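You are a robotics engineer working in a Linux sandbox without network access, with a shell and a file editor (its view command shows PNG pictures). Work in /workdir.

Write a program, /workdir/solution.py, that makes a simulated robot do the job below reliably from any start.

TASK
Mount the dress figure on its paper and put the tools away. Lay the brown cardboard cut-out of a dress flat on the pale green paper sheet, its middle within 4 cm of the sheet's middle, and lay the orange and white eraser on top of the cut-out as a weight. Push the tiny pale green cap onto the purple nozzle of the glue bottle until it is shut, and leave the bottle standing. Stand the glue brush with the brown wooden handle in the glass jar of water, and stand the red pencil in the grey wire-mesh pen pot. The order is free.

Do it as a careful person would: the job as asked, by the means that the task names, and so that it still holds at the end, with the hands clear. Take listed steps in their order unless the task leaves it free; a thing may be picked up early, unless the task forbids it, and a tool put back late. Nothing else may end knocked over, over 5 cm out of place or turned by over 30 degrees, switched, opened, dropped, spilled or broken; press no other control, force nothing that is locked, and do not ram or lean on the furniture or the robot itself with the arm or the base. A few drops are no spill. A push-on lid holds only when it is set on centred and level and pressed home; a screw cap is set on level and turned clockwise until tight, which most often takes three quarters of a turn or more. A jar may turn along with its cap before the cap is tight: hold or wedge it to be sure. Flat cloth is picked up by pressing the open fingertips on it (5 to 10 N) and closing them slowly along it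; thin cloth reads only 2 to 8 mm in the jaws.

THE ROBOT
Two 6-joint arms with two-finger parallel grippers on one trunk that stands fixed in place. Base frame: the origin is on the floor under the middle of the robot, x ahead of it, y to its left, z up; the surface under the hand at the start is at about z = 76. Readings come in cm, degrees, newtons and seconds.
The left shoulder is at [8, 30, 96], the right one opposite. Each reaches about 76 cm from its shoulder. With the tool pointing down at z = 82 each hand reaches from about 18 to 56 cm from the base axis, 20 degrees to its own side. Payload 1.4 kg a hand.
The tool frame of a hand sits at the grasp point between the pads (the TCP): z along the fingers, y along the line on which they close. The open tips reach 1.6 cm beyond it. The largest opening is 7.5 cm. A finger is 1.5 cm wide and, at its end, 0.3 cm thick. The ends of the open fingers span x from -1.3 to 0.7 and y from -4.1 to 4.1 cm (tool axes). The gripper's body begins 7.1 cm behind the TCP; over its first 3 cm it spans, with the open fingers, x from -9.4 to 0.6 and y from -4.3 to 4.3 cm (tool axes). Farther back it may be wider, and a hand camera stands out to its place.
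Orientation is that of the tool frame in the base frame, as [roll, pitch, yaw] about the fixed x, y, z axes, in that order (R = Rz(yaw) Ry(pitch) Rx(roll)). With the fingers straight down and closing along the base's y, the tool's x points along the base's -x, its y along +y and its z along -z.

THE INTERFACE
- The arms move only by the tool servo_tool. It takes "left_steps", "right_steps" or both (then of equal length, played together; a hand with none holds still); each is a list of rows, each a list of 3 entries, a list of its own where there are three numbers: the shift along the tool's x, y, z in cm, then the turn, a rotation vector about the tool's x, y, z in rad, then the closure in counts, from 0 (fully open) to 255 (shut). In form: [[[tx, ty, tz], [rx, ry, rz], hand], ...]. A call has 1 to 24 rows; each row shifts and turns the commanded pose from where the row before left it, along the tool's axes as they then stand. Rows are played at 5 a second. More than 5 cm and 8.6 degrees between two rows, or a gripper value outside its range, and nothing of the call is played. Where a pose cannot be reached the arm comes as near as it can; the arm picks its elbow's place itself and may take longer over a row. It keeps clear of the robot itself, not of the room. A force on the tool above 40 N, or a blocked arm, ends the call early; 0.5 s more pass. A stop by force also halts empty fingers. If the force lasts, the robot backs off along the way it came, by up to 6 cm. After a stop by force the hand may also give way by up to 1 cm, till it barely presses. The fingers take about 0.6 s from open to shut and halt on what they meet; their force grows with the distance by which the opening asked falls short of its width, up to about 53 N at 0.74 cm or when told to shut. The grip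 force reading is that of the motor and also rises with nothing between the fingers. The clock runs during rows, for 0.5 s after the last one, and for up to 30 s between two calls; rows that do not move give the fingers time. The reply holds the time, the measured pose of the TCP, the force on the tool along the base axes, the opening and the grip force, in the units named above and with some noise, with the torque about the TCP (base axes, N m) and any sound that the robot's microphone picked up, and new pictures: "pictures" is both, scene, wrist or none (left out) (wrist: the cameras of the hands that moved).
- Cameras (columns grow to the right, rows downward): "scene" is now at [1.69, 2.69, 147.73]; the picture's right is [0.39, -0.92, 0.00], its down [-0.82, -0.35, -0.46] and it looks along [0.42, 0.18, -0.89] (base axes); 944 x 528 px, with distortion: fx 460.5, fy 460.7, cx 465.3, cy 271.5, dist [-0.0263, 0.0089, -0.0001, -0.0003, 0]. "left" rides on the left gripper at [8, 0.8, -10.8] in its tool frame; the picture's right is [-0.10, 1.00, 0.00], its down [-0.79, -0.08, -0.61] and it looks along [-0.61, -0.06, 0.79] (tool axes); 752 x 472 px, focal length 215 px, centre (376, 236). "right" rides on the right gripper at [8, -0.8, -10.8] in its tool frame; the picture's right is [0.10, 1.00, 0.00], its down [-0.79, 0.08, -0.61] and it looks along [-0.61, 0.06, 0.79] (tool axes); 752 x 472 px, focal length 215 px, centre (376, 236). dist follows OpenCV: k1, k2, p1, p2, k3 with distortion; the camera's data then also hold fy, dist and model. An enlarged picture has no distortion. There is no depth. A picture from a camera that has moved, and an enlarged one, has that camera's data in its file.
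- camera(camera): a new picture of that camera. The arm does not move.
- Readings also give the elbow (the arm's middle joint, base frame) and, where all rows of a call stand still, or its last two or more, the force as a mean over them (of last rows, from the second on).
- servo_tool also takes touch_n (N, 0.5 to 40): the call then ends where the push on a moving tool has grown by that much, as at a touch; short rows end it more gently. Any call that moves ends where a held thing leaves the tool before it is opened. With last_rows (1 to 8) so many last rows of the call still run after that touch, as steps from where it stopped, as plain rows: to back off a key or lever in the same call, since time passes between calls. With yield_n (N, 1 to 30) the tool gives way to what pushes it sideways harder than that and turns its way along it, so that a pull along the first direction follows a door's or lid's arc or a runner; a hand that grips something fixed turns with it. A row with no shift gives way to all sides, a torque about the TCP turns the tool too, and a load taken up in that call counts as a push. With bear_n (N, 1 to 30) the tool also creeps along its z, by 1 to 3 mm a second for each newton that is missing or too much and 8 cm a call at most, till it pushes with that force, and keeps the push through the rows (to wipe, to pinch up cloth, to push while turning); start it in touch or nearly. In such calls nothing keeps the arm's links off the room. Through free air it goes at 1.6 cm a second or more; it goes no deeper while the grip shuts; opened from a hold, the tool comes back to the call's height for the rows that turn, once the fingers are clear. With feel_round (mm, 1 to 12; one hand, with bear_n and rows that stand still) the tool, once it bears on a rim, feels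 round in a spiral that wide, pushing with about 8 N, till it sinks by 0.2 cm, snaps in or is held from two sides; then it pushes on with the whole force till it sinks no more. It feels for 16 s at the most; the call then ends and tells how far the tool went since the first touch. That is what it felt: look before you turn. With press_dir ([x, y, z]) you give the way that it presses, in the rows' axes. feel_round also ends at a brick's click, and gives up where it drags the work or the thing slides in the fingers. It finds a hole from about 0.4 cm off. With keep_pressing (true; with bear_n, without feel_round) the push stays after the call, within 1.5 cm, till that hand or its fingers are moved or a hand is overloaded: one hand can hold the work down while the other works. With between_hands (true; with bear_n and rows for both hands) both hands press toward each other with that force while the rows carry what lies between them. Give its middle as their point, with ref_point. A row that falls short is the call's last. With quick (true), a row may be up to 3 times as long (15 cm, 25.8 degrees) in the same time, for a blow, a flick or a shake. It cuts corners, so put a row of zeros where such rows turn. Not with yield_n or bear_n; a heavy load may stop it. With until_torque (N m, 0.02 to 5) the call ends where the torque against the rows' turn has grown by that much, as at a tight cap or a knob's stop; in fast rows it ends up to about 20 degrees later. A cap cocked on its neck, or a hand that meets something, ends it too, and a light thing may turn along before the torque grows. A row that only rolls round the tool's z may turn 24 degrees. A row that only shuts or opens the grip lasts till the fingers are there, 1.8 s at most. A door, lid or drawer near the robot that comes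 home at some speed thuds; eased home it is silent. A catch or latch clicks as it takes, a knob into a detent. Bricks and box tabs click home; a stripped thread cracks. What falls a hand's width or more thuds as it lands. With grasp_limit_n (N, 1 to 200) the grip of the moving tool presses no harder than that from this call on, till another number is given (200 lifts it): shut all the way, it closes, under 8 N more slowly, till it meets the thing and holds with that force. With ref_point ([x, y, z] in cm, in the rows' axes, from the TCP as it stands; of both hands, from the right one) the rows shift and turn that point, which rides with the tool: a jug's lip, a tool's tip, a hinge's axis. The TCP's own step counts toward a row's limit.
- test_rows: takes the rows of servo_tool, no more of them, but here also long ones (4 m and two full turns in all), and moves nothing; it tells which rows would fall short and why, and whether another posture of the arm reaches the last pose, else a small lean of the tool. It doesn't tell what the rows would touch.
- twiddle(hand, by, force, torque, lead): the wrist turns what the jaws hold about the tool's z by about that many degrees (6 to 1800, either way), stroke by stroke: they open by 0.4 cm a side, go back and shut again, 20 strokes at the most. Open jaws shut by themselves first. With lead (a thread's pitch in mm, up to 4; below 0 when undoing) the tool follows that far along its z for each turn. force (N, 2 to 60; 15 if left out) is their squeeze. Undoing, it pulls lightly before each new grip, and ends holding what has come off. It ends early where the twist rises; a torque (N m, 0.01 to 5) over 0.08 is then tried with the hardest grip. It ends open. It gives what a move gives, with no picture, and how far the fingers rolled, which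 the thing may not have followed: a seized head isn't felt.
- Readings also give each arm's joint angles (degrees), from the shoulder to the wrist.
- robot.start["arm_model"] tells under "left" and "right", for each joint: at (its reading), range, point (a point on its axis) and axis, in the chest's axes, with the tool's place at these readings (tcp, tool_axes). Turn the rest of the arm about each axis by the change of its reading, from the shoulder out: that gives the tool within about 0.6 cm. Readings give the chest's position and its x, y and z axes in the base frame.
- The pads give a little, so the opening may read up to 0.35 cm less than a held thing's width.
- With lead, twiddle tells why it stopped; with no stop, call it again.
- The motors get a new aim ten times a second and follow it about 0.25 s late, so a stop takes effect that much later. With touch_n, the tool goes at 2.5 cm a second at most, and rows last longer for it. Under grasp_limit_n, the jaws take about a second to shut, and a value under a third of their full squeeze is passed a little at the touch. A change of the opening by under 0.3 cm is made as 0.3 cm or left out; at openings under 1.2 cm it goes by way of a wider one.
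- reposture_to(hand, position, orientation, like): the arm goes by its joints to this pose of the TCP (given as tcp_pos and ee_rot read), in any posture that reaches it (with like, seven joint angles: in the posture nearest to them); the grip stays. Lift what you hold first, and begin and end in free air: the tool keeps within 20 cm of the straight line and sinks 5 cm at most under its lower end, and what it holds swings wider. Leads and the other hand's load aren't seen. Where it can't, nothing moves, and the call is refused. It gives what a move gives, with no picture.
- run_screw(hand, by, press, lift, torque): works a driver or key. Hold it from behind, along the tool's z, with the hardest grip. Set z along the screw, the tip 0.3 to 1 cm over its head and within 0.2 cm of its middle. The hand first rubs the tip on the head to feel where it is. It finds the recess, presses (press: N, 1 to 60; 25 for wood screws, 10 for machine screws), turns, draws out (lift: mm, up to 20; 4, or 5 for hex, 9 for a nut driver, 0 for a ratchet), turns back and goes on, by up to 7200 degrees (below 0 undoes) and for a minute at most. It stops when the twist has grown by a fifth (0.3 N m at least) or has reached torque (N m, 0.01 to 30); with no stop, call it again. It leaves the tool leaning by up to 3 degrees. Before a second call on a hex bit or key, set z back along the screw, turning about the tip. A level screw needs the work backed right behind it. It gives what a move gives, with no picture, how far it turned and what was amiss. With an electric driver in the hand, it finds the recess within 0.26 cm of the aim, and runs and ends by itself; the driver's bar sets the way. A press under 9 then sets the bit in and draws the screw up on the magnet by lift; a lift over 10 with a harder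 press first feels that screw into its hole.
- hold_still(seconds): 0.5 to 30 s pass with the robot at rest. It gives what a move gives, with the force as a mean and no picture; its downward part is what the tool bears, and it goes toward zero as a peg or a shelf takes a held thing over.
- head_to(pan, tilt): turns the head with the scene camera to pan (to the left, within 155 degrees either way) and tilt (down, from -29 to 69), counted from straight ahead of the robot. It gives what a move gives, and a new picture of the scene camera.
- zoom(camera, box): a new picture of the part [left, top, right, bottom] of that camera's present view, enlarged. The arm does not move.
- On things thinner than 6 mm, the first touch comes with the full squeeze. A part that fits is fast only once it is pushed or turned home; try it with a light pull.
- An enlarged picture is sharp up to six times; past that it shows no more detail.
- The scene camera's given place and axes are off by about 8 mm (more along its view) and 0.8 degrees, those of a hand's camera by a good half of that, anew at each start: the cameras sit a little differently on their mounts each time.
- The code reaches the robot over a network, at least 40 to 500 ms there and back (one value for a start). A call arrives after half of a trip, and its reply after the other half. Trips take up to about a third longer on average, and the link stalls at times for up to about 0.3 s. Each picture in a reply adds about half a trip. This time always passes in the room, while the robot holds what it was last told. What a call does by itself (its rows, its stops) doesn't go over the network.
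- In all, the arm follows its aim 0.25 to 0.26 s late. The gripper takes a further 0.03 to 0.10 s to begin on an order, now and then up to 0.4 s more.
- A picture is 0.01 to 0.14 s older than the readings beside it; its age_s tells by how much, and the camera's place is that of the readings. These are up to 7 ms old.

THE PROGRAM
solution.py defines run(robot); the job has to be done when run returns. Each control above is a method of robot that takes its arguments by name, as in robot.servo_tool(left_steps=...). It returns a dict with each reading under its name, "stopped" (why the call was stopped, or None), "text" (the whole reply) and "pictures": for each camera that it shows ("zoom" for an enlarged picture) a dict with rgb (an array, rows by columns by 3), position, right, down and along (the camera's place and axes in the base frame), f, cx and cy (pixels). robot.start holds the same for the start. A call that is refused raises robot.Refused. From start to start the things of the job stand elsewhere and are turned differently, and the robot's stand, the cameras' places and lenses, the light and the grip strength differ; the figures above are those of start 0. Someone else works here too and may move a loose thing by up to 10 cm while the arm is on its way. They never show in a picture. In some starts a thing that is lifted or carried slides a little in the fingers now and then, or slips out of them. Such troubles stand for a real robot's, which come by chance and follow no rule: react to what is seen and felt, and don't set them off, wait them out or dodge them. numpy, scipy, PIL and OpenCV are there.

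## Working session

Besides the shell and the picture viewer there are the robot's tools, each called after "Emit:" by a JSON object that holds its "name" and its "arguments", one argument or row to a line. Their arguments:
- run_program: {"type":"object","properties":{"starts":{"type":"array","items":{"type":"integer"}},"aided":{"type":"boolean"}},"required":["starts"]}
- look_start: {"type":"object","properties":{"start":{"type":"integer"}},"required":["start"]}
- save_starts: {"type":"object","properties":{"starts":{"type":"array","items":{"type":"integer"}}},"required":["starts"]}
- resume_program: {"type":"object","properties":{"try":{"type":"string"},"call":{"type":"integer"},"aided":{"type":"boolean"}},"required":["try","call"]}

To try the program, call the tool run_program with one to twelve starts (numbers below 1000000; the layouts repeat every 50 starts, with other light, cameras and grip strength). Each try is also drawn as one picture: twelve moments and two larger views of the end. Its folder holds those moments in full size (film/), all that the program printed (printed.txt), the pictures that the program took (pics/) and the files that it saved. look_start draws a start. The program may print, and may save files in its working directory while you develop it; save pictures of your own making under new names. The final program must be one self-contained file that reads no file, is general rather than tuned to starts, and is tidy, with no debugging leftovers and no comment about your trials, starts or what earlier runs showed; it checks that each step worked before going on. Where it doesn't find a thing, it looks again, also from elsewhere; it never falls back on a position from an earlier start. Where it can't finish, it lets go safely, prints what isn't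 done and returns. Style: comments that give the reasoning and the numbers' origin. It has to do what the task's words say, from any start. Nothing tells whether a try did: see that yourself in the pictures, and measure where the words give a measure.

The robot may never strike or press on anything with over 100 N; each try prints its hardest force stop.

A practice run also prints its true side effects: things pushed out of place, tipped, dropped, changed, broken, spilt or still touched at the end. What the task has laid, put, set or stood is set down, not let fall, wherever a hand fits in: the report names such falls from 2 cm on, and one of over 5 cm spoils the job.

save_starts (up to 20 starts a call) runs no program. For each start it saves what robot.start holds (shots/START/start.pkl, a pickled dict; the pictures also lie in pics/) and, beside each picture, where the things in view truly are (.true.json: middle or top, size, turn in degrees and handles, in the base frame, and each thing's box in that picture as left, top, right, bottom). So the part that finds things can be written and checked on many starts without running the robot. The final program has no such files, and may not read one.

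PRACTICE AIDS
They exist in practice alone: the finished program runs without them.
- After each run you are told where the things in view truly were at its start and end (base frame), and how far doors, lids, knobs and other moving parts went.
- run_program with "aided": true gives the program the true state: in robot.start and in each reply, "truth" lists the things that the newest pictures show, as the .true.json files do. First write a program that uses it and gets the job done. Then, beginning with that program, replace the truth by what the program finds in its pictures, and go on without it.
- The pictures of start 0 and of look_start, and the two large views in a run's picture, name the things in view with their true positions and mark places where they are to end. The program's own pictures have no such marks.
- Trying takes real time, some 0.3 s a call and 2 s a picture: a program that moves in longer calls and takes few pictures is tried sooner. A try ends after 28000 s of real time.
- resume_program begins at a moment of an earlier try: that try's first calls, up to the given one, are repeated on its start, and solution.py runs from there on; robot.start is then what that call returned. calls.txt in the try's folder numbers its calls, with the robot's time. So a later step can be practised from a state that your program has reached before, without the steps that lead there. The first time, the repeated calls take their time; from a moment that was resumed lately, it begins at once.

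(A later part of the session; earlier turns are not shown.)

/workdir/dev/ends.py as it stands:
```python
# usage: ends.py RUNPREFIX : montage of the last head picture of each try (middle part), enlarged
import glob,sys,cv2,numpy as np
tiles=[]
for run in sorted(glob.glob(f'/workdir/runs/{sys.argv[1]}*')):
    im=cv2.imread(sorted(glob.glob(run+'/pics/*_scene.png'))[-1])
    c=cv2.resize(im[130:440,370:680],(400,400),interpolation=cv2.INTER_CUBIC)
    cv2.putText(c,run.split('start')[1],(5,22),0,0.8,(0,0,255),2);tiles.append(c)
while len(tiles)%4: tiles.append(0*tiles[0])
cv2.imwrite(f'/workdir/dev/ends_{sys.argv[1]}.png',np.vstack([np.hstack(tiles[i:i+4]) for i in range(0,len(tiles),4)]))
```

Emit:
{"name": "run_program", "arguments": {
  "starts": [529,530,531,532,533,534,535,536,537,538]
}}

```text
start 529: the program ran to its end; ended at 652 s after 340 calls; force stops 0; side effects: glue bottle tipped; glue bottle/cap tipped; glue bottle was pushed out of place; picture: runs/053_start529/film.png
truly, at the start (base frame, cm): cardboard dress cut-out middle [21.9, -42.9, 76.2], turned -147.0 degrees; green paper sheet middle [12.0, -21.9, 76.2], its own corners [[14.6, -3.9, 76.1], [-5.7, -25.4, 77.0], [9.6, -39.7, 77.4], [29.9, -18.4, 76.1]], 100% lying open; eraser middle [40.4, -49.0, 76.6], turned -130.0 degrees; glue bottle middle [37.8, -8.1, 82.4], turned -159.0 degrees; glue brush middle [59.8, 1.2, 76.6], turned 61.0 degrees; brush water jar middle [32.0, -26.7, 80.4], turned -57.0 degrees; pencil middle [39.7, 2.6, 76.4], turned 120.0 degrees; pen pot middle [43.7, -36.1, 80.9], turned 39.0 degrees; glue bottle cap middle [30.4, -9.2, 77.1], turned -135.0 degrees; cardboard base middle [63.5, 28.2, 76.5], turned -45.0 degrees; photo frame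 middle [70.1, -25.5, 76.5], turned -135.0 degrees; masking tape roll middle [67.2, -10.6, 76.9], turned -135.0 degrees; printer print key middle [77.2, -47.7, 79.1], slid to -0.0 (shut 0.0, open 0.2); printer cord middle [71.1, -58.9, 76.5]; ruler middle [29.3, -71.8, 76.1], turned -136.0 degrees; lake photo middle [79.9, 14.1, 76.1], its own corners [[78.0, 19.6, 76.0], [74.1, 14.6, 76.0], [81.8, 8.6, 76.0], [85.7, 13.7, 76.0]], 100% lying open
truly, at the end (base frame, cm): cardboard dress cut-out middle [14.4, -19.3, 76.2], turned 106.0 degrees; green paper sheet middle [12.0, -21.7, 76.1], its own corners [[14.6, -3.8, 76.1], [-5.8, -25.2, 77.0], [9.5, -39.6, 77.4], [29.8, -18.2, 76.2]], 100% lying open; eraser middle [18.9, -18.8, 76.9], turned 3.0 degrees; glue bottle middle [30.1, -5.6, 77.9], turned -108.0 degrees; glue brush middle [34.2, -25.9, 84.6], turned -166.0 degrees; brush water jar middle [32.0, -26.7, 80.4], turned -57.0 degrees; pencil middle [44.9, -35.1, 83.5], turned -130.0 degrees; pen pot middle [43.7, -36.1, 80.9], turned 40.0 degrees; rolled paper rose middle [4.2, -71.4, 76.6], turned -135.0 degrees; rolled paper rose middle [-1.1, -67.5, 76.6], turned -135.0 degrees; wooden star middle [9.8, -76.5, 76.2], turned -125.0 degrees; ruler middle [29.3, -71.8, 76.1], turned -136.0 degrees; rolled paper rose middle [-0.7, -73.5, 76.6], turned -135.0 degrees; wooden star middle [4.9, -79.4, 76.2], turned -95.0 degrees; glue gun switch middle [33.0, -84.4, 87.0], slid to 0.0 (shut 0.0, open 0.7); glue stick in the gun middle [29.5, -87.9, 87.0], slid to 0.0 (shut 0.0, open 5.2)
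truly, parts that move: printer print key slides from 0 (shut) to 2 (open) mm: -0 at the start, -0 to -0 on the way, -0 at the end; printer power key slides from 0 (shut) to 2 (open) mm: -0 at the start, -0 to -0 on the way, -0 at the end; printer lid turns from 0 (shut) to 105 (open) degrees: -0 at the start, -0 to -0 on the way, -0 at the end; glue gun switch slides from 0 (shut) to 7 (open) mm: 0 at the start, 0 to 0 on the way, 0 at the end; glue stick in the gun slides from 0 (shut) to 52 (open) mm: 0 at the start, 0 to 0 on the way, 0 at the end; glue gun stand turns from 0 (shut) to 95 (open) degrees: 0.2 at the start, 0.2 to 0.2 on the way, 0.2 at the end; glue gun trigger slides from 0 (shut) to 11 (open) mm: -0 at the start, -0 to -0 on the way, -0 at the end
Looking again: the eraser is not to be seen from above
Looking again: the cap has slipped out
Not done: push the cap onto the bottle

start 530: the program ran to its end; ended at 353 s after 181 calls; force stops 0; side effects: none; picture: runs/053_start530/film.png
truly, at the start (base frame, cm): cardboard dress cut-out middle [54.9, -23.8, 76.2], turned -118.0 degrees; green paper sheet middle [34.0, -12.0, 76.2], its own corners [[23.1, 2.6, 76.1], [23.9, -27.0, 77.0], [44.9, -26.3, 77.4], [44.1, 3.1, 76.1]], 100% lying open; eraser middle [63.4, -14.5, 76.6], turned 12.0 degrees; glue bottle middle [55.9, 8.7, 82.4], turned 103.0 degrees; glue brush middle [30.7, 28.3, 76.6], turned -28.0 degrees; brush water jar middle [53.4, -0.8, 80.4], turned 144.0 degrees; pencil middle [45.7, 25.4, 76.4], turned -104.0 degrees; pen pot middle [68.4, 5.9, 80.9], turned -110.0 degrees; glue bottle cap middle [38.0, 10.0, 77.1], turned -90.0 degrees; masking tape roll middle [65.0, 35.0, 76.9], turned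 -90.0 degrees; rolled paper rose middle [57.0, -53.5, 76.6], turned -90.0 degrees; cardboard base middle [34.9, 59.8, 76.5], turned 0.0 degrees; rolled paper rose middle [63.5, -52.5, 76.6], turned -90.0 degrees; rolled paper rose middle [61.5, -57.5, 76.6], turned -90.0 degrees; lake photo middle [56.5, 61.5, 76.1], its own corners [[51.3, 64.1, 76.0], [52.1, 57.7, 76.0], [61.7, 58.9, 76.0], [60.9, 65.3, 76.0]], 100% lying open; photo frame middle [77.6, 26.6, 76.5], turned -90.0 degrees
truly, at the end (base frame, cm): cardboard dress cut-out middle [34.1, -12.0, 76.2], turned -61.0 degrees; green paper sheet middle [34.0, -12.0, 76.1], its own corners [[23.1, 2.6, 76.1], [23.9, -27.0, 77.0], [44.9, -26.3, 77.4], [44.1, 3.1, 76.1]], 100% lying open; eraser middle [34.6, -13.4, 76.9], turned -34.0 degrees; glue bottle middle [55.9, 8.7, 82.4], turned 104.0 degrees; glue brush middle [53.9, -2.8, 84.3], turned 103.0 degrees; brush water jar middle [53.4, -0.8, 80.4], turned 144.0 degrees; pencil middle [69.3, 4.7, 83.5], turned 129.0 degrees; pen pot middle [68.4, 5.9, 80.9], turned -110.0 degrees; cardboard base middle [34.9, 59.8, 76.5], turned 0.0 degrees
truly, parts that move: glue gun stand turns from 0 (shut) to 95 (open) degrees: 0.2 at the start, 0.2 to 0.2 on the way, 0.2 at the end; printer print key slides from 0 (shut) to 2 (open) mm: -0 at the start, -0 to -0 on the way, -0 at the end; printer power key slides from 0 (shut) to 2 (open) mm: -0 at the start, -0 to -0 on the way, -0 at the end; printer lid turns from 0 (shut) to 105 (open) degrees: -0 at the start, -0 to -0 on the way, -0 at the end
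Done: all five steps are checked.

start 531: the program ran to its end; ended at 418 s after 200 calls; force stops 0; side effects: none; picture: runs/053_start531/film.png
truly, at the start (base frame, cm): cardboard dress cut-out middle [49.5, -17.0, 76.2], turned -109.0 degrees; green paper sheet middle [29.0, -17.0, 76.2], its own corners [[18.1, -2.4, 76.1], [18.9, -32.0, 77.0], [39.9, -31.3, 77.4], [39.1, -1.9, 76.1]], 100% lying open; eraser middle [63.6, -23.9, 76.6], turned -34.0 degrees; glue bottle middle [53.2, 8.0, 82.4], turned 68.0 degrees; glue brush middle [44.8, 33.7, 76.6], turned -136.0 degrees; brush water jar middle [48.4, -6.0, 80.4], turned -153.0 degrees; pencil middle [34.0, 15.0, 76.4], turned 146.0 degrees; pen pot middle [62.3, 0.5, 80.9], turned -161.0 degrees; masking tape roll middle [60.0, 30.0, 76.9], turned -90.0 degrees; glue bottle cap middle [33.0, 5.0, 77.1], turned -90.0 degrees; cardboard base middle [29.9, 54.8, 76.5], turned 0.0 degrees; lake photo middle [51.5, 56.5, 76.1], its own corners [[46.3, 59.1, 76.0], [47.1, 52.7, 76.0], [56.7, 53.9, 76.0], [55.9, 60.3, 76.0]], 100% lying open; rolled paper rose middle [52.0, -58.5, 76.6], turned -90.0 degrees; cardboard strut middle [65.0, 51.0, 76.2], turned -102.0 degrees; rolled paper rose middle [58.5, -57.5, 76.6], turned -90.0 degrees; photo frame middle [72.6, 21.6, 76.5], turned -90.0 degrees
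truly, at the end (base frame, cm): cardboard dress cut-out middle [28.3, -16.8, 76.2], turned -91.0 degrees; green paper sheet middle [28.5, -16.7, 76.1], its own corners [[17.1, -2.6, 76.1], [19.0, -32.1, 77.0], [40.0, -30.6, 77.4], [38.0, -1.2, 76.1]], 100% lying open; eraser middle [26.7, -16.0, 76.9], turned 119.0 degrees; glue bottle middle [53.2, 8.0, 82.4], turned 67.0 degrees; glue brush middle [48.8, -8.0, 84.3], turned 101.0 degrees; brush water jar middle [48.4, -6.0, 80.4], turned -153.0 degrees; pencil middle [62.8, -1.0, 83.5], turned 96.0 degrees; pen pot middle [62.3, 0.5, 80.9], turned -161.0 degrees; cardboard base middle [29.9, 54.8, 76.5], turned 0.0 degrees; lake photo middle [51.5, 56.5, 76.1], its own corners [[46.3, 59.1, 76.0], [47.1, 52.7, 76.0], [56.7, 53.9, 76.0], [55.9, 60.3, 76.0]], 100% lying open; rolled paper rose middle [52.0, -58.5, 76.6], turned -90.0 degrees; poppies photo middle [52.5, 66.0, 76.2], its own corners [[48.2, 69.9, 76.0], [47.2, 63.6, 76.0], [56.8, 62.1, 76.0], [57.8, 68.4, 76.0]], 100% lying open
truly, parts that move: printer power key slides from 0 (shut) to 2 (open) mm: -0 at the start, -0 to -0 on the way, -0 at the end; glue gun stand turns from 0 (shut) to 95 (open) degrees: 0.2 at the start, 0.2 to 0.2 on the way, 0.2 at the end; glue gun trigger slides from 0 (shut) to 11 (open) mm: -0 at the start, -0 to -0 on the way, -0 at the end; printer print key slides from 0 (shut) to 2 (open) mm: -0 at the start, -0 to -0 on the way, -0 at the end; printer lid turns from 0 (shut) to 105 (open) degrees: -0 at the start, -0 to -0 on the way, -0 at the end
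Looking again: stopped in row 6 (right hand): the held thing left the tool; the commanded pose is now the measured one
Done: all five steps are checked.

start 532: the program ran to its end; ended at 321 s after 170 calls; force stops 0; side effects: none; picture: runs/053_start532/film.png
truly, at the start (base frame, cm): cardboard dress cut-out middle [50.3, -20.0, 76.2], turned 2.0 degrees; green paper sheet middle [29.0, -12.0, 76.2], its own corners [[18.1, 2.6, 76.1], [18.9, -27.0, 77.0], [39.9, -26.3, 77.4], [39.1, 3.1, 76.1]], 100% lying open; eraser middle [64.5, -11.4, 76.6], turned -6.0 degrees; glue bottle middle [31.8, 15.5, 82.4], turned -66.0 degrees; glue brush middle [44.1, 44.4, 76.6], turned -128.0 degrees; brush water jar middle [56.0, 0.0, 80.4], turned -116.0 degrees; pencil middle [48.6, 23.8, 76.4], turned -10.0 degrees; pen pot middle [57.1, 14.0, 80.9], turned 116.0 degrees; masking tape roll middle [60.0, 35.0, 76.9], turned -90.0 degrees; glue bottle cap middle [33.0, 10.0, 77.1], turned -90.0 degrees; rolled paper rose middle [52.0, -53.5, 76.6], turned -90.0 degrees; rolled paper rose middle [58.5, -52.5, 76.6], turned -90.0 degrees; cardboard base middle [29.9, 59.8, 76.5], turned 0.0 degrees; rolled paper rose middle [56.5, -57.5, 76.6], turned -90.0 degrees; photo frame middle [72.6, 26.6, 76.5], turned -90.0 degrees; lake photo middle [51.5, 61.5, 76.1], its own corners [[46.3, 64.1, 76.0], [47.1, 57.7, 76.0], [56.7, 58.9, 76.0], [55.9, 65.3, 76.0]], 100% lying open
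truly, at the end (base frame, cm): cardboard dress cut-out middle [28.7, -12.4, 76.2], turned -90.0 degrees; green paper sheet middle [29.0, -12.0, 76.1], its own corners [[18.1, 2.6, 76.1], [18.9, -27.0, 77.0], [39.9, -26.3, 77.4], [39.1, 3.1, 76.1]], 100% lying open; eraser middle [27.2, -11.5, 77.0], turned 143.0 degrees; glue bottle middle [31.8, 15.4, 82.4], turned -66.0 degrees; glue brush middle [58.0, 0.4, 84.3], turned -161.0 degrees; brush water jar middle [56.0, 0.0, 80.4], turned -116.0 degrees; pencil middle [56.5, 15.5, 83.5], turned -49.0 degrees; pen pot middle [57.1, 14.0, 80.9], turned 116.0 degrees; cardboard base middle [29.9, 59.8, 76.5], turned 0.0 degrees; lake photo middle [51.5, 61.5, 76.1], its own corners [[46.3, 64.1, 76.0], [47.1, 57.7, 76.0], [56.7, 58.9, 76.0], [55.9, 65.3, 76.0]], 100% lying open
truly, parts that move: glue gun stand turns from 0 (shut) to 95 (open) degrees: 0.2 at the start, 0.2 to 0.2 on the way, 0.2 at the end; printer power key slides from 0 (shut) to 2 (open) mm: -0 at the start, -0 to -0 on the way, -0 at the end; printer print key slides from 0 (shut) to 2 (open) mm: -0 at the start, -0 to -0 on the way, -0 at the end; glue gun trigger slides from 0 (shut) to 11 (open) mm: -0 at the start, -0 to -0 on the way, -0 at the end
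Looking again: the eraser is not to be seen from above
Done: all five steps are checked.

start 533: the program ran to its end; ended at 312 s after 168 calls; force stops 0; side effects: none; picture: runs/053_start533/film.png
truly, at the start (base frame, cm): cardboard dress cut-out middle [60.0, -16.7, 76.2], turned -82.0 degrees; green paper sheet middle [34.0, -12.0, 76.2], its own corners [[23.1, 2.6, 76.1], [23.9, -27.0, 77.0], [44.9, -26.3, 77.4], [44.1, 3.1, 76.1]], 100% lying open; eraser middle [67.6, -7.1, 76.6], turned 29.0 degrees; glue bottle middle [48.5, 2.3, 82.4], turned 103.0 degrees; glue brush middle [44.4, 37.7, 76.6], turned -148.0 degrees; brush water jar middle [59.2, -6.1, 80.4], turned 96.0 degrees; pencil middle [37.7, 19.3, 76.4], turned -142.0 degrees; pen pot middle [51.7, 19.9, 80.9], turned 135.0 degrees; glue bottle cap middle [38.0, 10.0, 77.1], turned -90.0 degrees; masking tape roll middle [65.0, 35.0, 76.9], turned -90.0 degrees; rolled paper rose middle [57.0, -53.5, 76.6], turned -90.0 degrees; cardboard base middle [34.9, 59.8, 76.5], turned 0.0 degrees; rolled paper rose middle [63.5, -52.5, 76.6], turned -90.0 degrees; rolled paper rose middle [61.5, -57.5, 76.6], turned -90.0 degrees; lake photo middle [56.5, 61.5, 76.1], its own corners [[51.3, 64.1, 76.0], [52.1, 57.7, 76.0], [61.7, 58.9, 76.0], [60.9, 65.3, 76.0]], 100% lying open; photo frame middle [77.6, 26.6, 76.5], turned -90.0 degrees
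truly, at the end (base frame, cm): cardboard dress cut-out middle [34.2, -12.3, 76.2], turned 0.0 degrees; green paper sheet middle [34.0, -12.0, 76.1], its own corners [[23.1, 2.6, 76.1], [23.9, -27.0, 77.0], [44.9, -26.3, 77.4], [44.1, 3.1, 76.1]], 100% lying open; eraser middle [34.1, -12.2, 76.9], turned 100.0 degrees; glue bottle middle [48.5, 2.3, 82.4], turned 103.0 degrees; glue brush middle [60.0, -8.0, 84.3], turned 113.0 degrees; brush water jar middle [59.2, -6.1, 80.4], turned 95.0 degrees; pencil middle [52.2, 18.3, 83.6], turned -78.0 degrees; pen pot middle [51.7, 19.9, 80.9], turned 135.0 degrees; cardboard base middle [34.9, 59.8, 76.5], turned 0.0 degrees
truly, parts that move: glue gun stand turns from 0 (shut) to 95 (open) degrees: 0.2 at the start, 0.2 to 0.2 on the way, 0.2 at the end; printer print key slides from 0 (shut) to 2 (open) mm: -0 at the start, -0 to -0 on the way, -0 at the end; glue gun trigger slides from 0 (shut) to 11 (open) mm: -0 at the start, -0 to -0 on the way, -0 at the end; glue gun switch slides from 0 (shut) to 7 (open) mm: 0 at the start, 0 to 0 on the way, 0 at the end
Done: all five steps are checked.

start 534: the program ran to its end; ended at 415 s after 190 calls; force stops 0; side effects: none; picture: runs/053_start534/film.png
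truly, at the start (base frame, cm): cardboard dress cut-out middle [55.0, -26.6, 76.2], turned -145.0 degrees; green paper sheet middle [34.0, -17.0, 76.2], its own corners [[23.1, -2.4, 76.1], [23.9, -32.0, 77.0], [44.9, -31.3, 77.4], [44.1, -1.9, 76.1]], 100% lying open; eraser middle [72.1, -20.8, 76.6], turned -80.0 degrees; glue bottle middle [49.6, 9.5, 82.4], turned 80.0 degrees; glue brush middle [46.1, 34.2, 76.6], turned -4.0 degrees; brush water jar middle [50.7, -2.0, 80.4], turned 63.0 degrees; pencil middle [44.9, 18.6, 76.4], turned 160.0 degrees; pen pot middle [67.4, -0.1, 80.9], turned -77.0 degrees; glue bottle cap middle [38.0, 5.0, 77.1], turned -90.0 degrees; masking tape roll middle [65.0, 30.0, 76.9], turned -90.0 degrees; cardboard base middle [34.9, 54.8, 76.5], turned 0.0 degrees; lake photo middle [56.5, 56.5, 76.1], its own corners [[51.3, 59.1, 76.0], [52.1, 52.7, 76.0], [61.7, 53.9, 76.0], [60.9, 60.3, 76.0]], 100% lying open; rolled paper rose middle [57.0, -58.5, 76.6], turned -90.0 degrees; rolled paper rose middle [63.5, -57.5, 76.6], turned -90.0 degrees; cardboard strut middle [70.0, 51.0, 76.2], turned -102.0 degrees; photo frame middle [77.6, 21.6, 76.5], turned -90.0 degrees
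truly, at the end (base frame, cm): cardboard dress cut-out middle [33.9, -17.3, 76.2], turned 11.0 degrees; green paper sheet middle [34.0, -17.0, 76.1], its own corners [[23.1, -2.4, 76.1], [23.9, -32.0, 77.0], [44.9, -31.3, 77.4], [44.1, -1.9, 76.1]], 100% lying open; eraser middle [33.5, -16.8, 76.9], turned 115.0 degrees; glue bottle middle [49.5, 9.5, 82.4], turned 80.0 degrees; glue brush middle [50.6, 0.5, 85.2], turned -80.0 degrees; brush water jar middle [50.7, -2.0, 80.4], turned 63.0 degrees; pencil middle [68.4, -1.3, 83.5], turned 122.0 degrees; pen pot middle [67.4, -0.1, 80.9], turned -77.0 degrees; cardboard base middle [34.9, 54.8, 76.5], turned 0.0 degrees
truly, parts that move: glue gun stand turns from 0 (shut) to 95 (open) degrees: 0.2 at the start, 0.2 to 0.2 on the way, 0.2 at the end; glue gun trigger slides from 0 (shut) to 11 (open) mm: -0 at the start, -0 to -0 on the way, -0 at the end; glue gun switch slides from 0 (shut) to 7 (open) mm: 0 at the start, 0 to 0 on the way, 0 at the end; printer print key slides from 0 (shut) to 2 (open) mm: -0 at the start, -0 to -0 on the way, -0 at the end; printer power key slides from 0 (shut) to 2 (open) mm: -0 at the start, -0 to -0 on the way, -0 at the end; printer lid turns from 0 (shut) to 105 (open) degrees: -0 at the start, -0 to -0 on the way, -0 at the end
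Done: all five steps are checked.

start 535: the program ran to its end; ended at 301 s after 165 calls; force stops 0; side effects: none; picture: runs/053_start535/film.png
truly, at the start (base frame, cm): cardboard dress cut-out middle [46.8, -22.5, 76.2], turned 180.0 degrees; green paper sheet middle [29.0, -17.0, 76.2], its own corners [[18.1, -2.4, 76.1], [18.9, -32.0, 77.0], [39.9, -31.3, 77.4], [39.1, -1.9, 76.1]], 100% lying open; eraser middle [47.3, -10.0, 76.6], turned 51.0 degrees; glue bottle middle [43.3, 3.2, 82.4], turned -165.0 degrees; glue brush middle [45.1, 18.5, 76.6], turned 92.0 degrees; brush water jar middle [56.3, -4.2, 80.4], turned 34.0 degrees; pencil middle [38.1, 23.0, 76.4], turned 116.0 degrees; pen pot middle [57.2, 7.6, 80.9], turned 121.0 degrees; masking tape roll middle [60.0, 30.0, 76.9], turned -90.0 degrees; glue bottle cap middle [33.0, 5.0, 77.1], turned -90.0 degrees; cardboard base middle [29.9, 54.8, 76.5], turned 0.0 degrees; lake photo middle [51.5, 56.5, 76.1], its own corners [[46.3, 59.1, 76.0], [47.1, 52.7, 76.0], [56.7, 53.9, 76.0], [55.9, 60.3, 76.0]], 100% lying open; rolled paper rose middle [52.0, -58.5, 76.6], turned -90.0 degrees; cardboard strut middle [65.0, 51.0, 76.2], turned -102.0 degrees; rolled paper rose middle [58.5, -57.5, 76.6], turned -90.0 degrees; photo frame middle [72.6, 21.6, 76.5], turned -90.0 degrees
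truly, at the end (base frame, cm): cardboard dress cut-out middle [28.9, -17.3, 76.2], turned -90.0 degrees; green paper sheet middle [29.0, -17.0, 76.1], its own corners [[18.1, -2.4, 76.1], [18.9, -32.0, 77.0], [39.9, -31.3, 77.4], [39.1, -1.9, 76.1]], 100% lying open; eraser middle [27.4, -16.8, 77.0], turned 125.0 degrees; glue bottle middle [43.3, 3.2, 82.4], turned -165.0 degrees; glue brush middle [57.5, -5.8, 84.3], turned 131.0 degrees; brush water jar middle [56.3, -4.2, 80.4], turned 34.0 degrees; pencil middle [58.1, 6.2, 83.6], turned -54.0 degrees; pen pot middle [57.2, 7.6, 80.9], turned 121.0 degrees; cardboard base middle [29.9, 54.8, 76.5], turned 0.0 degrees; lake photo middle [51.5, 56.5, 76.1], its own corners [[46.3, 59.1, 76.0], [47.1, 52.7, 76.0], [56.7, 53.9, 76.0], [55.9, 60.3, 76.0]], 100% lying open; rolled paper rose middle [52.0, -58.5, 76.6], turned -90.0 degrees
truly, parts that move: printer power key slides from 0 (shut) to 2 (open) mm: -0 at the start, -0 to -0 on the way, -0 at the end; printer print key slides from 0 (shut) to 2 (open) mm: -0 at the start, -0 to -0 on the way, -0 at the end; printer lid turns from 0 (shut) to 105 (open) degrees: -0 at the start, -0 to -0 on the way, -0 at the end
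Done: all five steps are checked.

start 536: the program ran to its end; ended at 323 s after 182 calls; force stops 0; side effects: none; picture: runs/053_start536/film.png
truly, at the start (base frame, cm): cardboard dress cut-out middle [45.8, -32.3, 76.2], turned -8.0 degrees; green paper sheet middle [24.0, -17.0, 76.2], its own corners [[13.1, -2.4, 76.1], [13.9, -32.0, 77.0], [34.9, -31.3, 77.4], [34.1, -1.9, 76.1]], 100% lying open; eraser middle [54.1, -15.6, 76.6], turned -13.0 degrees; glue bottle middle [38.6, -3.2, 82.4], turned -78.0 degrees; glue brush middle [39.4, 36.6, 76.6], turned 136.0 degrees; brush water jar middle [48.6, -4.2, 80.4], turned 121.0 degrees; pencil middle [34.9, 12.4, 76.4], turned 111.0 degrees; pen pot middle [46.5, 9.1, 80.9], turned -46.0 degrees; masking tape roll middle [55.0, 30.0, 76.9], turned -90.0 degrees; lake photo middle [46.5, 56.5, 76.1], its own corners [[41.3, 59.1, 76.0], [42.1, 52.7, 76.0], [51.7, 53.9, 76.0], [50.9, 60.3, 76.0]], 100% lying open; glue bottle cap middle [28.0, 5.0, 77.1], turned -90.0 degrees; cardboard strut middle [60.0, 51.0, 76.2], turned -102.0 degrees; cardboard base middle [24.9, 54.8, 76.5], turned 0.0 degrees; photo frame middle [67.6, 21.6, 76.5], turned -90.0 degrees; rolled paper rose middle [47.0, -58.5, 76.6], turned -90.0 degrees; rolled paper rose middle [53.5, -57.5, 76.6], turned -90.0 degrees
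truly, at the end (base frame, cm): cardboard dress cut-out middle [24.0, -17.3, 76.2], turned -21.0 degrees; green paper sheet middle [24.0, -17.0, 76.1], its own corners [[13.1, -2.4, 76.1], [13.9, -32.0, 77.0], [34.9, -31.3, 77.4], [34.1, -1.9, 76.2]], 100% lying open; eraser middle [24.1, -16.6, 76.9], turned 61.0 degrees; glue bottle middle [38.6, -3.2, 82.4], turned -79.0 degrees; glue brush middle [50.6, -4.1, 84.3], turned -177.0 degrees; brush water jar middle [48.6, -4.2, 80.4], turned 121.0 degrees; pencil middle [46.4, 7.5, 83.6], turned -92.0 degrees; pen pot middle [46.5, 9.1, 80.9], turned -46.0 degrees; cardboard base middle [24.9, 54.8, 76.5], turned 0.0 degrees; lake photo middle [46.5, 56.5, 76.1], its own corners [[41.3, 59.1, 76.0], [42.1, 52.7, 76.0], [51.7, 53.9, 76.0], [50.9, 60.3, 76.0]], 100% lying open; rolled paper rose middle [47.0, -58.5, 76.6], turned -90.0 degrees; poppies photo middle [47.5, 66.0, 76.2], its own corners [[43.2, 69.9, 76.0], [42.2, 63.6, 76.0], [51.8, 62.1, 76.0], [52.8, 68.4, 76.0]], 100% lying open; rolled paper rose middle [51.5, -62.5, 76.6], turned -90.0 degrees
truly, parts that move: printer power key slides from 0 (shut) to 2 (open) mm: -0 at the start, -0 to -0 on the way, -0 at the end; printer print key slides from 0 (shut) to 2 (open) mm: -0 at the start, -0 to -0 on the way, -0 at the end; glue gun stand turns from 0 (shut) to 95 (open) degrees: 0.2 at the start, 0.2 to 0.2 on the way, 0.2 at the end; glue stick in the gun slides from 0 (shut) to 52 (open) mm: 0 at the start, 0 to 0 on the way, 0 at the end; glue gun switch slides from 0 (shut) to 7 (open) mm: 0 at the start, 0 to 0 on the way, 0 at the end
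Looking again: stopped in row 13 (right hand): the held thing left the tool; the commanded pose is now the measured one
Done: all five steps are checked.

start 537: the program ran to its end; ended at 298 s after 155 calls; force stops 0; side effects: none; picture: runs/053_start537/film.png
truly, at the start (base frame, cm): cardboard dress cut-out middle [51.3, -32.4, 76.2], turned -37.0 degrees; green paper sheet middle [29.0, -17.0, 76.2], its own corners [[18.1, -2.4, 76.1], [18.9, -32.0, 77.0], [39.9, -31.3, 77.4], [39.1, -1.9, 76.1]], 100% lying open; eraser middle [57.6, -8.9, 76.6], turned 12.0 degrees; glue bottle middle [42.0, 1.5, 82.4], turned -59.0 degrees; glue brush middle [42.7, 23.2, 76.6], turned 95.0 degrees; brush water jar middle [46.5, -18.7, 80.4], turned -4.0 degrees; pencil middle [25.8, 13.6, 76.4], turned -68.0 degrees; pen pot middle [52.1, 8.6, 80.9], turned 97.0 degrees; masking tape roll middle [60.0, 30.0, 76.9], turned -90.0 degrees; glue bottle cap middle [33.0, 5.0, 77.1], turned -90.0 degrees; cardboard base middle [29.9, 54.8, 76.5], turned 0.0 degrees; lake photo middle [51.5, 56.5, 76.1], its own corners [[46.3, 59.1, 76.0], [47.1, 52.7, 76.0], [56.7, 53.9, 76.0], [55.9, 60.3, 76.0]], 100% lying open; rolled paper rose middle [52.0, -58.5, 76.6], turned -90.0 degrees; cardboard strut middle [65.0, 51.0, 76.2], turned -102.0 degrees; rolled paper rose middle [58.5, -57.5, 76.6], turned -90.0 degrees; photo frame middle [72.6, 21.6, 76.5], turned -90.0 degrees
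truly, at the end (base frame, cm): cardboard dress cut-out middle [29.0, -17.3, 76.2], turned -60.0 degrees; green paper sheet middle [29.0, -17.0, 76.1], its own corners [[18.1, -2.4, 76.1], [18.9, -32.0, 77.0], [39.9, -31.3, 77.4], [39.1, -1.9, 76.1]], 100% lying open; eraser middle [28.0, -17.2, 76.9], turned 126.0 degrees; glue bottle middle [42.0, 1.5, 82.4], turned -58.0 degrees; glue brush middle [45.9, -20.7, 84.3], turned 81.0 degrees; brush water jar middle [46.5, -18.7, 80.4], turned -4.0 degrees; pencil middle [52.5, 7.0, 83.6], turned -88.0 degrees; pen pot middle [52.1, 8.6, 80.9], turned 97.0 degrees; cardboard base middle [29.9, 54.8, 76.5], turned 0.0 degrees; lake photo middle [51.5, 56.5, 76.1], its own corners [[46.3, 59.1, 76.0], [47.1, 52.7, 76.0], [56.7, 53.9, 76.0], [55.9, 60.3, 76.0]], 100% lying open; rolled paper rose middle [52.0, -58.5, 76.6], turned -90.0 degrees; poppies photo middle [52.5, 66.0, 76.2], its own corners [[48.2, 69.9, 76.0], [47.2, 63.6, 76.0], [56.8, 62.1, 76.0], [57.8, 68.4, 76.0]], 100% lying open
truly, parts that move: printer power key slides from 0 (shut) to 2 (open) mm: -0 at the start, -0 to -0 on the way, -0 at the end; printer print key slides from 0 (shut) to 2 (open) mm: -0 at the start, -0 to -0 on the way, -0 at the end
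Done: all five steps are checked.

start 538: the program ran to its end; ended at 357 s after 182 calls; force stops 0; side effects: none; picture: runs/053_start538/film.png
truly, at the start (base frame, cm): cardboard dress cut-out middle [55.4, -13.6, 76.2], turned -52.0 degrees; green paper sheet middle [34.0, -12.0, 76.2], its own corners [[23.1, 2.6, 76.1], [23.9, -27.0, 77.0], [44.9, -26.3, 77.4], [44.1, 3.1, 76.1]], 100% lying open; eraser middle [69.4, -4.2, 76.6], turned 112.0 degrees; glue bottle middle [46.2, 5.6, 82.4], turned -22.0 degrees; glue brush middle [50.2, 38.7, 76.6], turned -20.0 degrees; brush water jar middle [59.5, 2.2, 80.4], turned -106.0 degrees; pencil middle [40.1, 26.4, 76.4], turned 45.0 degrees; pen pot middle [53.7, 17.4, 80.9], turned -122.0 degrees; glue bottle cap middle [38.0, 10.0, 77.1], turned -90.0 degrees; masking tape roll middle [65.0, 35.0, 76.9], turned -90.0 degrees; rolled paper rose middle [57.0, -53.5, 76.6], turned -90.0 degrees; cardboard base middle [34.9, 59.8, 76.5], turned 0.0 degrees; rolled paper rose middle [63.5, -52.5, 76.6], turned -90.0 degrees; rolled paper rose middle [61.5, -57.5, 76.6], turned -90.0 degrees; lake photo middle [56.5, 61.5, 76.1], its own corners [[51.3, 64.1, 76.0], [52.1, 57.7, 76.0], [61.7, 58.9, 76.0], [60.9, 65.3, 76.0]], 100% lying open; photo frame middle [77.6, 26.6, 76.5], turned -90.0 degrees
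truly, at the end (base frame, cm): cardboard dress cut-out middle [33.7, -12.7, 76.2], turned -71.0 degrees; green paper sheet middle [34.0, -12.0, 76.2], its own corners [[23.1, 2.6, 76.1], [23.9, -27.0, 77.0], [44.9, -26.3, 77.4], [44.1, 3.1, 76.1]], 100% lying open; eraser middle [33.8, -13.3, 76.9], turned -26.0 degrees; glue bottle middle [46.2, 5.6, 82.4], turned -22.0 degrees; glue brush middle [58.0, 4.2, 85.2], turned -40.0 degrees; brush water jar middle [59.5, 2.2, 80.4], turned -106.0 degrees; pencil middle [54.4, 15.9, 83.6], turned -78.0 degrees; pen pot middle [53.7, 17.4, 80.9], turned -122.0 degrees; cardboard base middle [34.9, 59.8, 76.5], turned 0.0 degrees
truly, parts that move: printer print key slides from 0 (shut) to 2 (open) mm: -0 at the start, -0 to -0 on the way, -0 at the end; glue gun stand turns from 0 (shut) to 95 (open) degrees: 0.2 at the start, 0.2 to 0.2 on the way, 0.2 at the end
Done: all five steps are checked.
```

View /workdir/runs/053_start529/film.png

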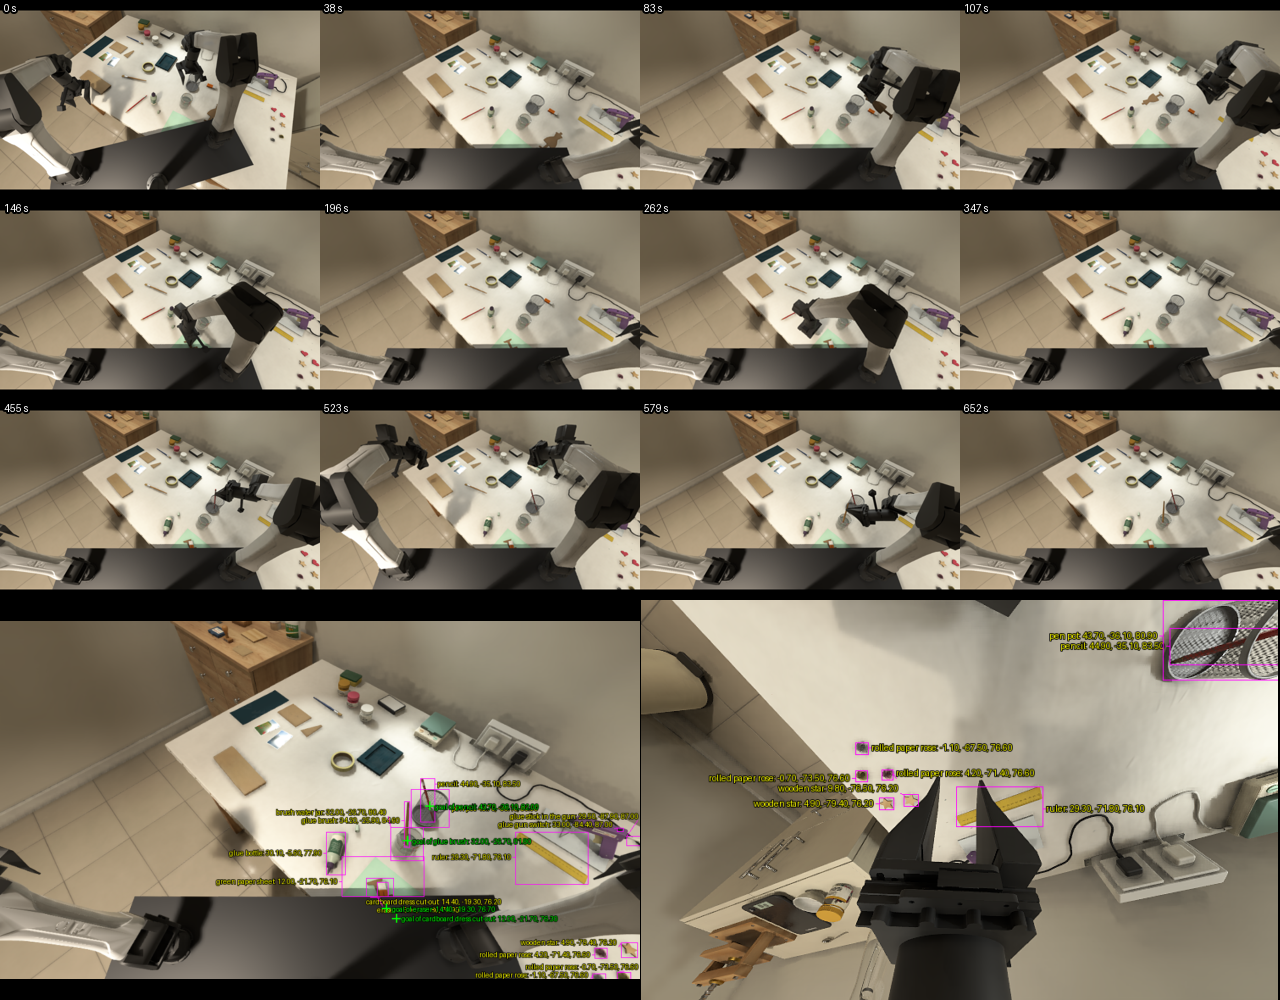

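```bash
cd /workdir; ls runs/053_start529/pics | grep png | tr '\n' ' '; awk '{printf "%s:%s:%s ", $1,$2,substr($4,1,3)}' runs/053_start529/calls.txt; python3 dev/ends.py 053
```

```text
000_left.png 000_right.png 000_scene.png 003_left.png 004_right.png 007_left.png 008_right.png 012_left.png 013_right.png 015_left.png 016_right.png 019_left.png 020_right.png 023_scene.png 030_left.png 037_right.png 065_scene.png 069_right.png 080_scene.png 083_scene.png 091_scene.png 095_right.png 096_zoom.png 097_scene.png 099_scene.png 103_right.png 104_zoom.png 121_right.png 122_scene.png 125_scene.png 131_scene.png 135_right.png 136_zoom.png 156_right.png 157_zoom.png 171_right.png 172_zoom.png 197_scene.png 200_left.png 201_right.png 203_left.png 204_right.png 208_left.png 209_right.png 211_left.png 212_right.png 214_left.png 215_right.png 220_left.png 221_right.png 223_left.png 224_right.png 227_left.png 228_right.png 230_left.png 231_right.png 233_left.png 234_right.png 240_right.png 249_right.png 250_zoom.png 251_scene.png 261_scene.png 262_right.png 263_zoom.png 269_scene.png 272_left.png 273_right.png 275_left.png 276_right.png 279_left.png 280_right.png 282_left.png 283_right.png 286_left.png 287_right.png 291_left.png 292_right.png 294_left.png 295_right.png 298_left.png 299_right.png 302_left.png 303_right.png 305_left.png 306_right.png 311_right.png 321_right.png 322_zoom.png 323_scene.png 333_scene.png 334_right.png 335_zoom.png 340_scene.png 343_left.png 344_right.png 346_left.png 347_right.png 350_left.png 351_right.png 353_left.png 354_right.png 356_left.png 357_right.png 362_left.png 363_right.png 365_left.png 366_right.png 369_left.png 370_right.png 372_left.png 373_right.png 375_left.png 376_right.png 1:1.8:ser 2:4.5:ser 3:4.6:cam 4:4.8:cam 5:9.3:ser 6:9.5:cam 7:9.7:cam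 8:13.6:ser 9:17.3:ser 10:17.4:cam 11:17.6:cam 12:21.6:ser 13:21.7:cam 14:21.9:cam 15:25.0:ser 16:25.2:cam 17:25.4:cam 18:30.9:ser 19:32.2:hea 20:38.5:rep 21:39.3:rep 22:48.1:ser 23:51.6:ser 24:51.7:cam 25:55.4:ser 26:58.9:ser 27:61.9:ser 28:65.3:ser 29:65.5:cam 30:67.2:ser 31:68.4:ser 32:70.9:ser 33:72.3:ser 34:75.4:ser 35:76.8:ser 36:82.8:ser 37:88.1:ser 38:89.7:ser 39:91.4:ser 40:92.8:ser 41:94.3:ser 42:95.5:ser 43:97.0:ser 44:97.8:ser 45:98.8:ser 46:100.7:ser 47:102.3:ser 48:107.0:ser 49:111.3:ser 50:111.4:cam 51:114.3:ser 52:118.9:ser 53:119.0:cam 54:120.6:ser 55:122.8:ser 56:124.3:ser 57:128.7:ser 58:130.3:ser 59:135.0:ser 60:139.0:ser 61:142.9:ser 62:143.0:cam 63:144.8:ser 64:146.3:ser 65:146.4:cam 66:147.7:ser 67:148.5:ser 68:150.7:ser 69:152.2:ser 70:155.9:ser 71:158.9:ser 72:159.1:cam 73:171.4:ser 74:176.1:ser 75:176.3:cam 76:176.5:zoo 77:176.7:cam 78:181.5:ser 79:181.7:cam 80:196.1:ser 81:201.0:ser 82:201.2:cam 83:201.4:zoo 84:203.1:ser 85:205.0:ser 86:206.2:ser 87:207.7:ser 88:209.1:ser 89:210.6:ser 90:214.2:ser 91:216.2:ser 92:222.1:ser 93:227.6:ser 94:228.8:ser 95:230.1:ser 96:231.3:ser 97:232.6:ser 98:232.7:cam 99:232.9:cam 100:234.5:ser 101:236.1:ser 102:236.3:cam 103:237.4:ser 104:238.5:ser 105:240.5:ser 106:242.2:ser 107:247.8:ser 108:247.9:cam 109:249.1:ser 110:253.8:ser 111:258.3:ser 112:258.4:cam 113:258.6:zoo 114:260.4:ser 115:261.6:ser 116:262.9:ser 117:264.1:ser 118:265.3:ser 119:268.0:ser 120:269.2:ser 121:270.5:ser 122:271.7:ser 123:272.9:ser 124:275.4:ser 125:277.2:ser 126:281.1:ser 127:282.4:ser 128:283.6:ser 129:284.9:ser 130:286.1:ser 131:286.2:cam 132:286.4:zoo 133:288.2:ser 134:289.4:ser 135:290.7:ser 136:291.9:ser 137:293.2:ser 138:296.2:ser 139:298.2:ser 140:299.9:ser 141:301.2:ser 142:302.4:ser 143:303.7:ser 144:304.9:ser 145:305.0:cam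 146:305.2:zoo 147:306.8:ser 148:308.0:ser 149:309.2:ser 150:310.5:ser 151:311.7:ser 152:314.6:ser 153:317.2:ser 154:318.6:ser 155:321.2:ser 156:322.7:ser 157:325.3:ser 158:326.8:ser 159:331.4:ser 160:333.1:ser 161:334.5:ser 162:335.6:ser 163:336.6:ser 164:337.4:rep 165:341.9:ser 166:346.1:ser 167:347.0:rep 168:347.1:cam 169:350.9:ser 170:353.5:ser 171:353.7:cam 172:353.9:cam 173:358.2:ser 174:358.3:cam 175:358.5:cam 176:362.4:ser 177:366.1:ser 178:366.2:cam 179:366.4:cam 180:370.1:ser 181:370.3:cam 182:370.5:cam 183:373.6:ser 184:373.7:cam 185:373.9:cam 186:379.1:ser 187:383.5:ser 188:386.4:ser 189:386.5:cam 190:386.7:cam 191:391.0:ser 192:391.2:cam 193:391.4:cam 194:395.3:ser 195:398.9:ser 196:399.1:cam 197:399.2:cam 198:403.0:ser 199:403.1:cam 200:403.3:cam 201:406.4:ser 202:406.6:cam 203:406.8:cam 204:411.5:ser 205:413.1:ser 206:416.6:ser 207:419.9:ser 208:420.0:cam 209:421.6:ser 210:423.8:ser 211:425.2:ser 212:427.5:ser 213:429.1:ser 214:434.3:ser 215:439.0:ser 216:439.1:cam 217:439.3:zoo 218:439.6:cam 219:442.8:ser 220:445.4:ser 221:447.0:ser 222:448.3:ser 223:449.5:ser 224:451.0:ser 225:452.4:ser 226:453.7:ser 227:455.1:ser 228:455.2:cam 229:455.4:cam 230:455.6:zoo 231:456.8:ser 232:457.9:ser 233:460.6:ser 234:464.1:ser 235:467.1:ser 236:467.3:cam 237:471.1:ser 238:473.7:ser 239:473.9:cam 240:474.1:cam 241:478.4:ser 242:478.6:cam 243:478.8:cam 244:482.7:ser 245:486.3:ser 246:486.5:cam 247:486.7:cam 248:490.4:ser 249:490.5:cam 250:490.7:cam 251:493.9:ser 252:494.0:cam 253:494.2:cam 254:499.7:ser 255:503.7:ser 256:506.3:ser 257:506.4:cam 258:506.8:cam 259:511.1:ser 260:511.2:cam 261:511.4:cam 262:515.4:ser 263:519.0:ser 264:519.1:cam 265:519.4:cam 266:523.1:ser 267:523.2:cam 268:523.4:cam 269:526.5:ser 270:526.7:cam 271:526.9:cam 272:532.0:ser 273:533.2:ser 274:537.0:ser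 275:540.5:ser 276:540.6:cam 277:542.1:ser 278:544.4:ser 279:545.8:ser 280:548.0:ser 281:549.7:ser 282:553.9:ser 283:557.9:ser 284:561.8:ser 285:561.9:cam 286:562.1:zoo 287:562.4:cam 288:565.7:ser 289:568.2:ser 290:570.0:ser 291:571.5:ser 292:573.1:ser 293:574.5:ser 294:575.8:ser 295:577.0:ser 296:578.4:ser 297:578.6:cam 298:578.8:cam 299:579.0:zoo 300:580.2:ser 301:581.2:ser 302:583.7:ser 303:587.9:ser 304:588.0:cam 305:591.9:ser 306:594.7:ser 307:594.8:cam 308:595.1:cam 309:599.4:ser 310:599.5:cam 311:599.7:cam 312:603.7:ser 313:607.3:ser 314:607.5:cam 315:607.7:cam 316:611.4:ser 317:611.5:cam 318:611.7:cam 319:614.9:ser 320:615.0:cam 321:615.2:cam 322:619.9:ser 323:623.8:ser 324:626.4:ser 325:626.5:cam 326:626.7:cam 327:631.0:ser 328:631.2:cam 329:631.4:cam 330:635.3:ser 331:639.0:ser 332:639.1:cam 333:639.3:cam 334:643.0:ser 335:643.2:cam 336:643.4:cam 337:646.5:ser 338:646.6:cam 339:646.8:cam 340:652.4:ser 
```

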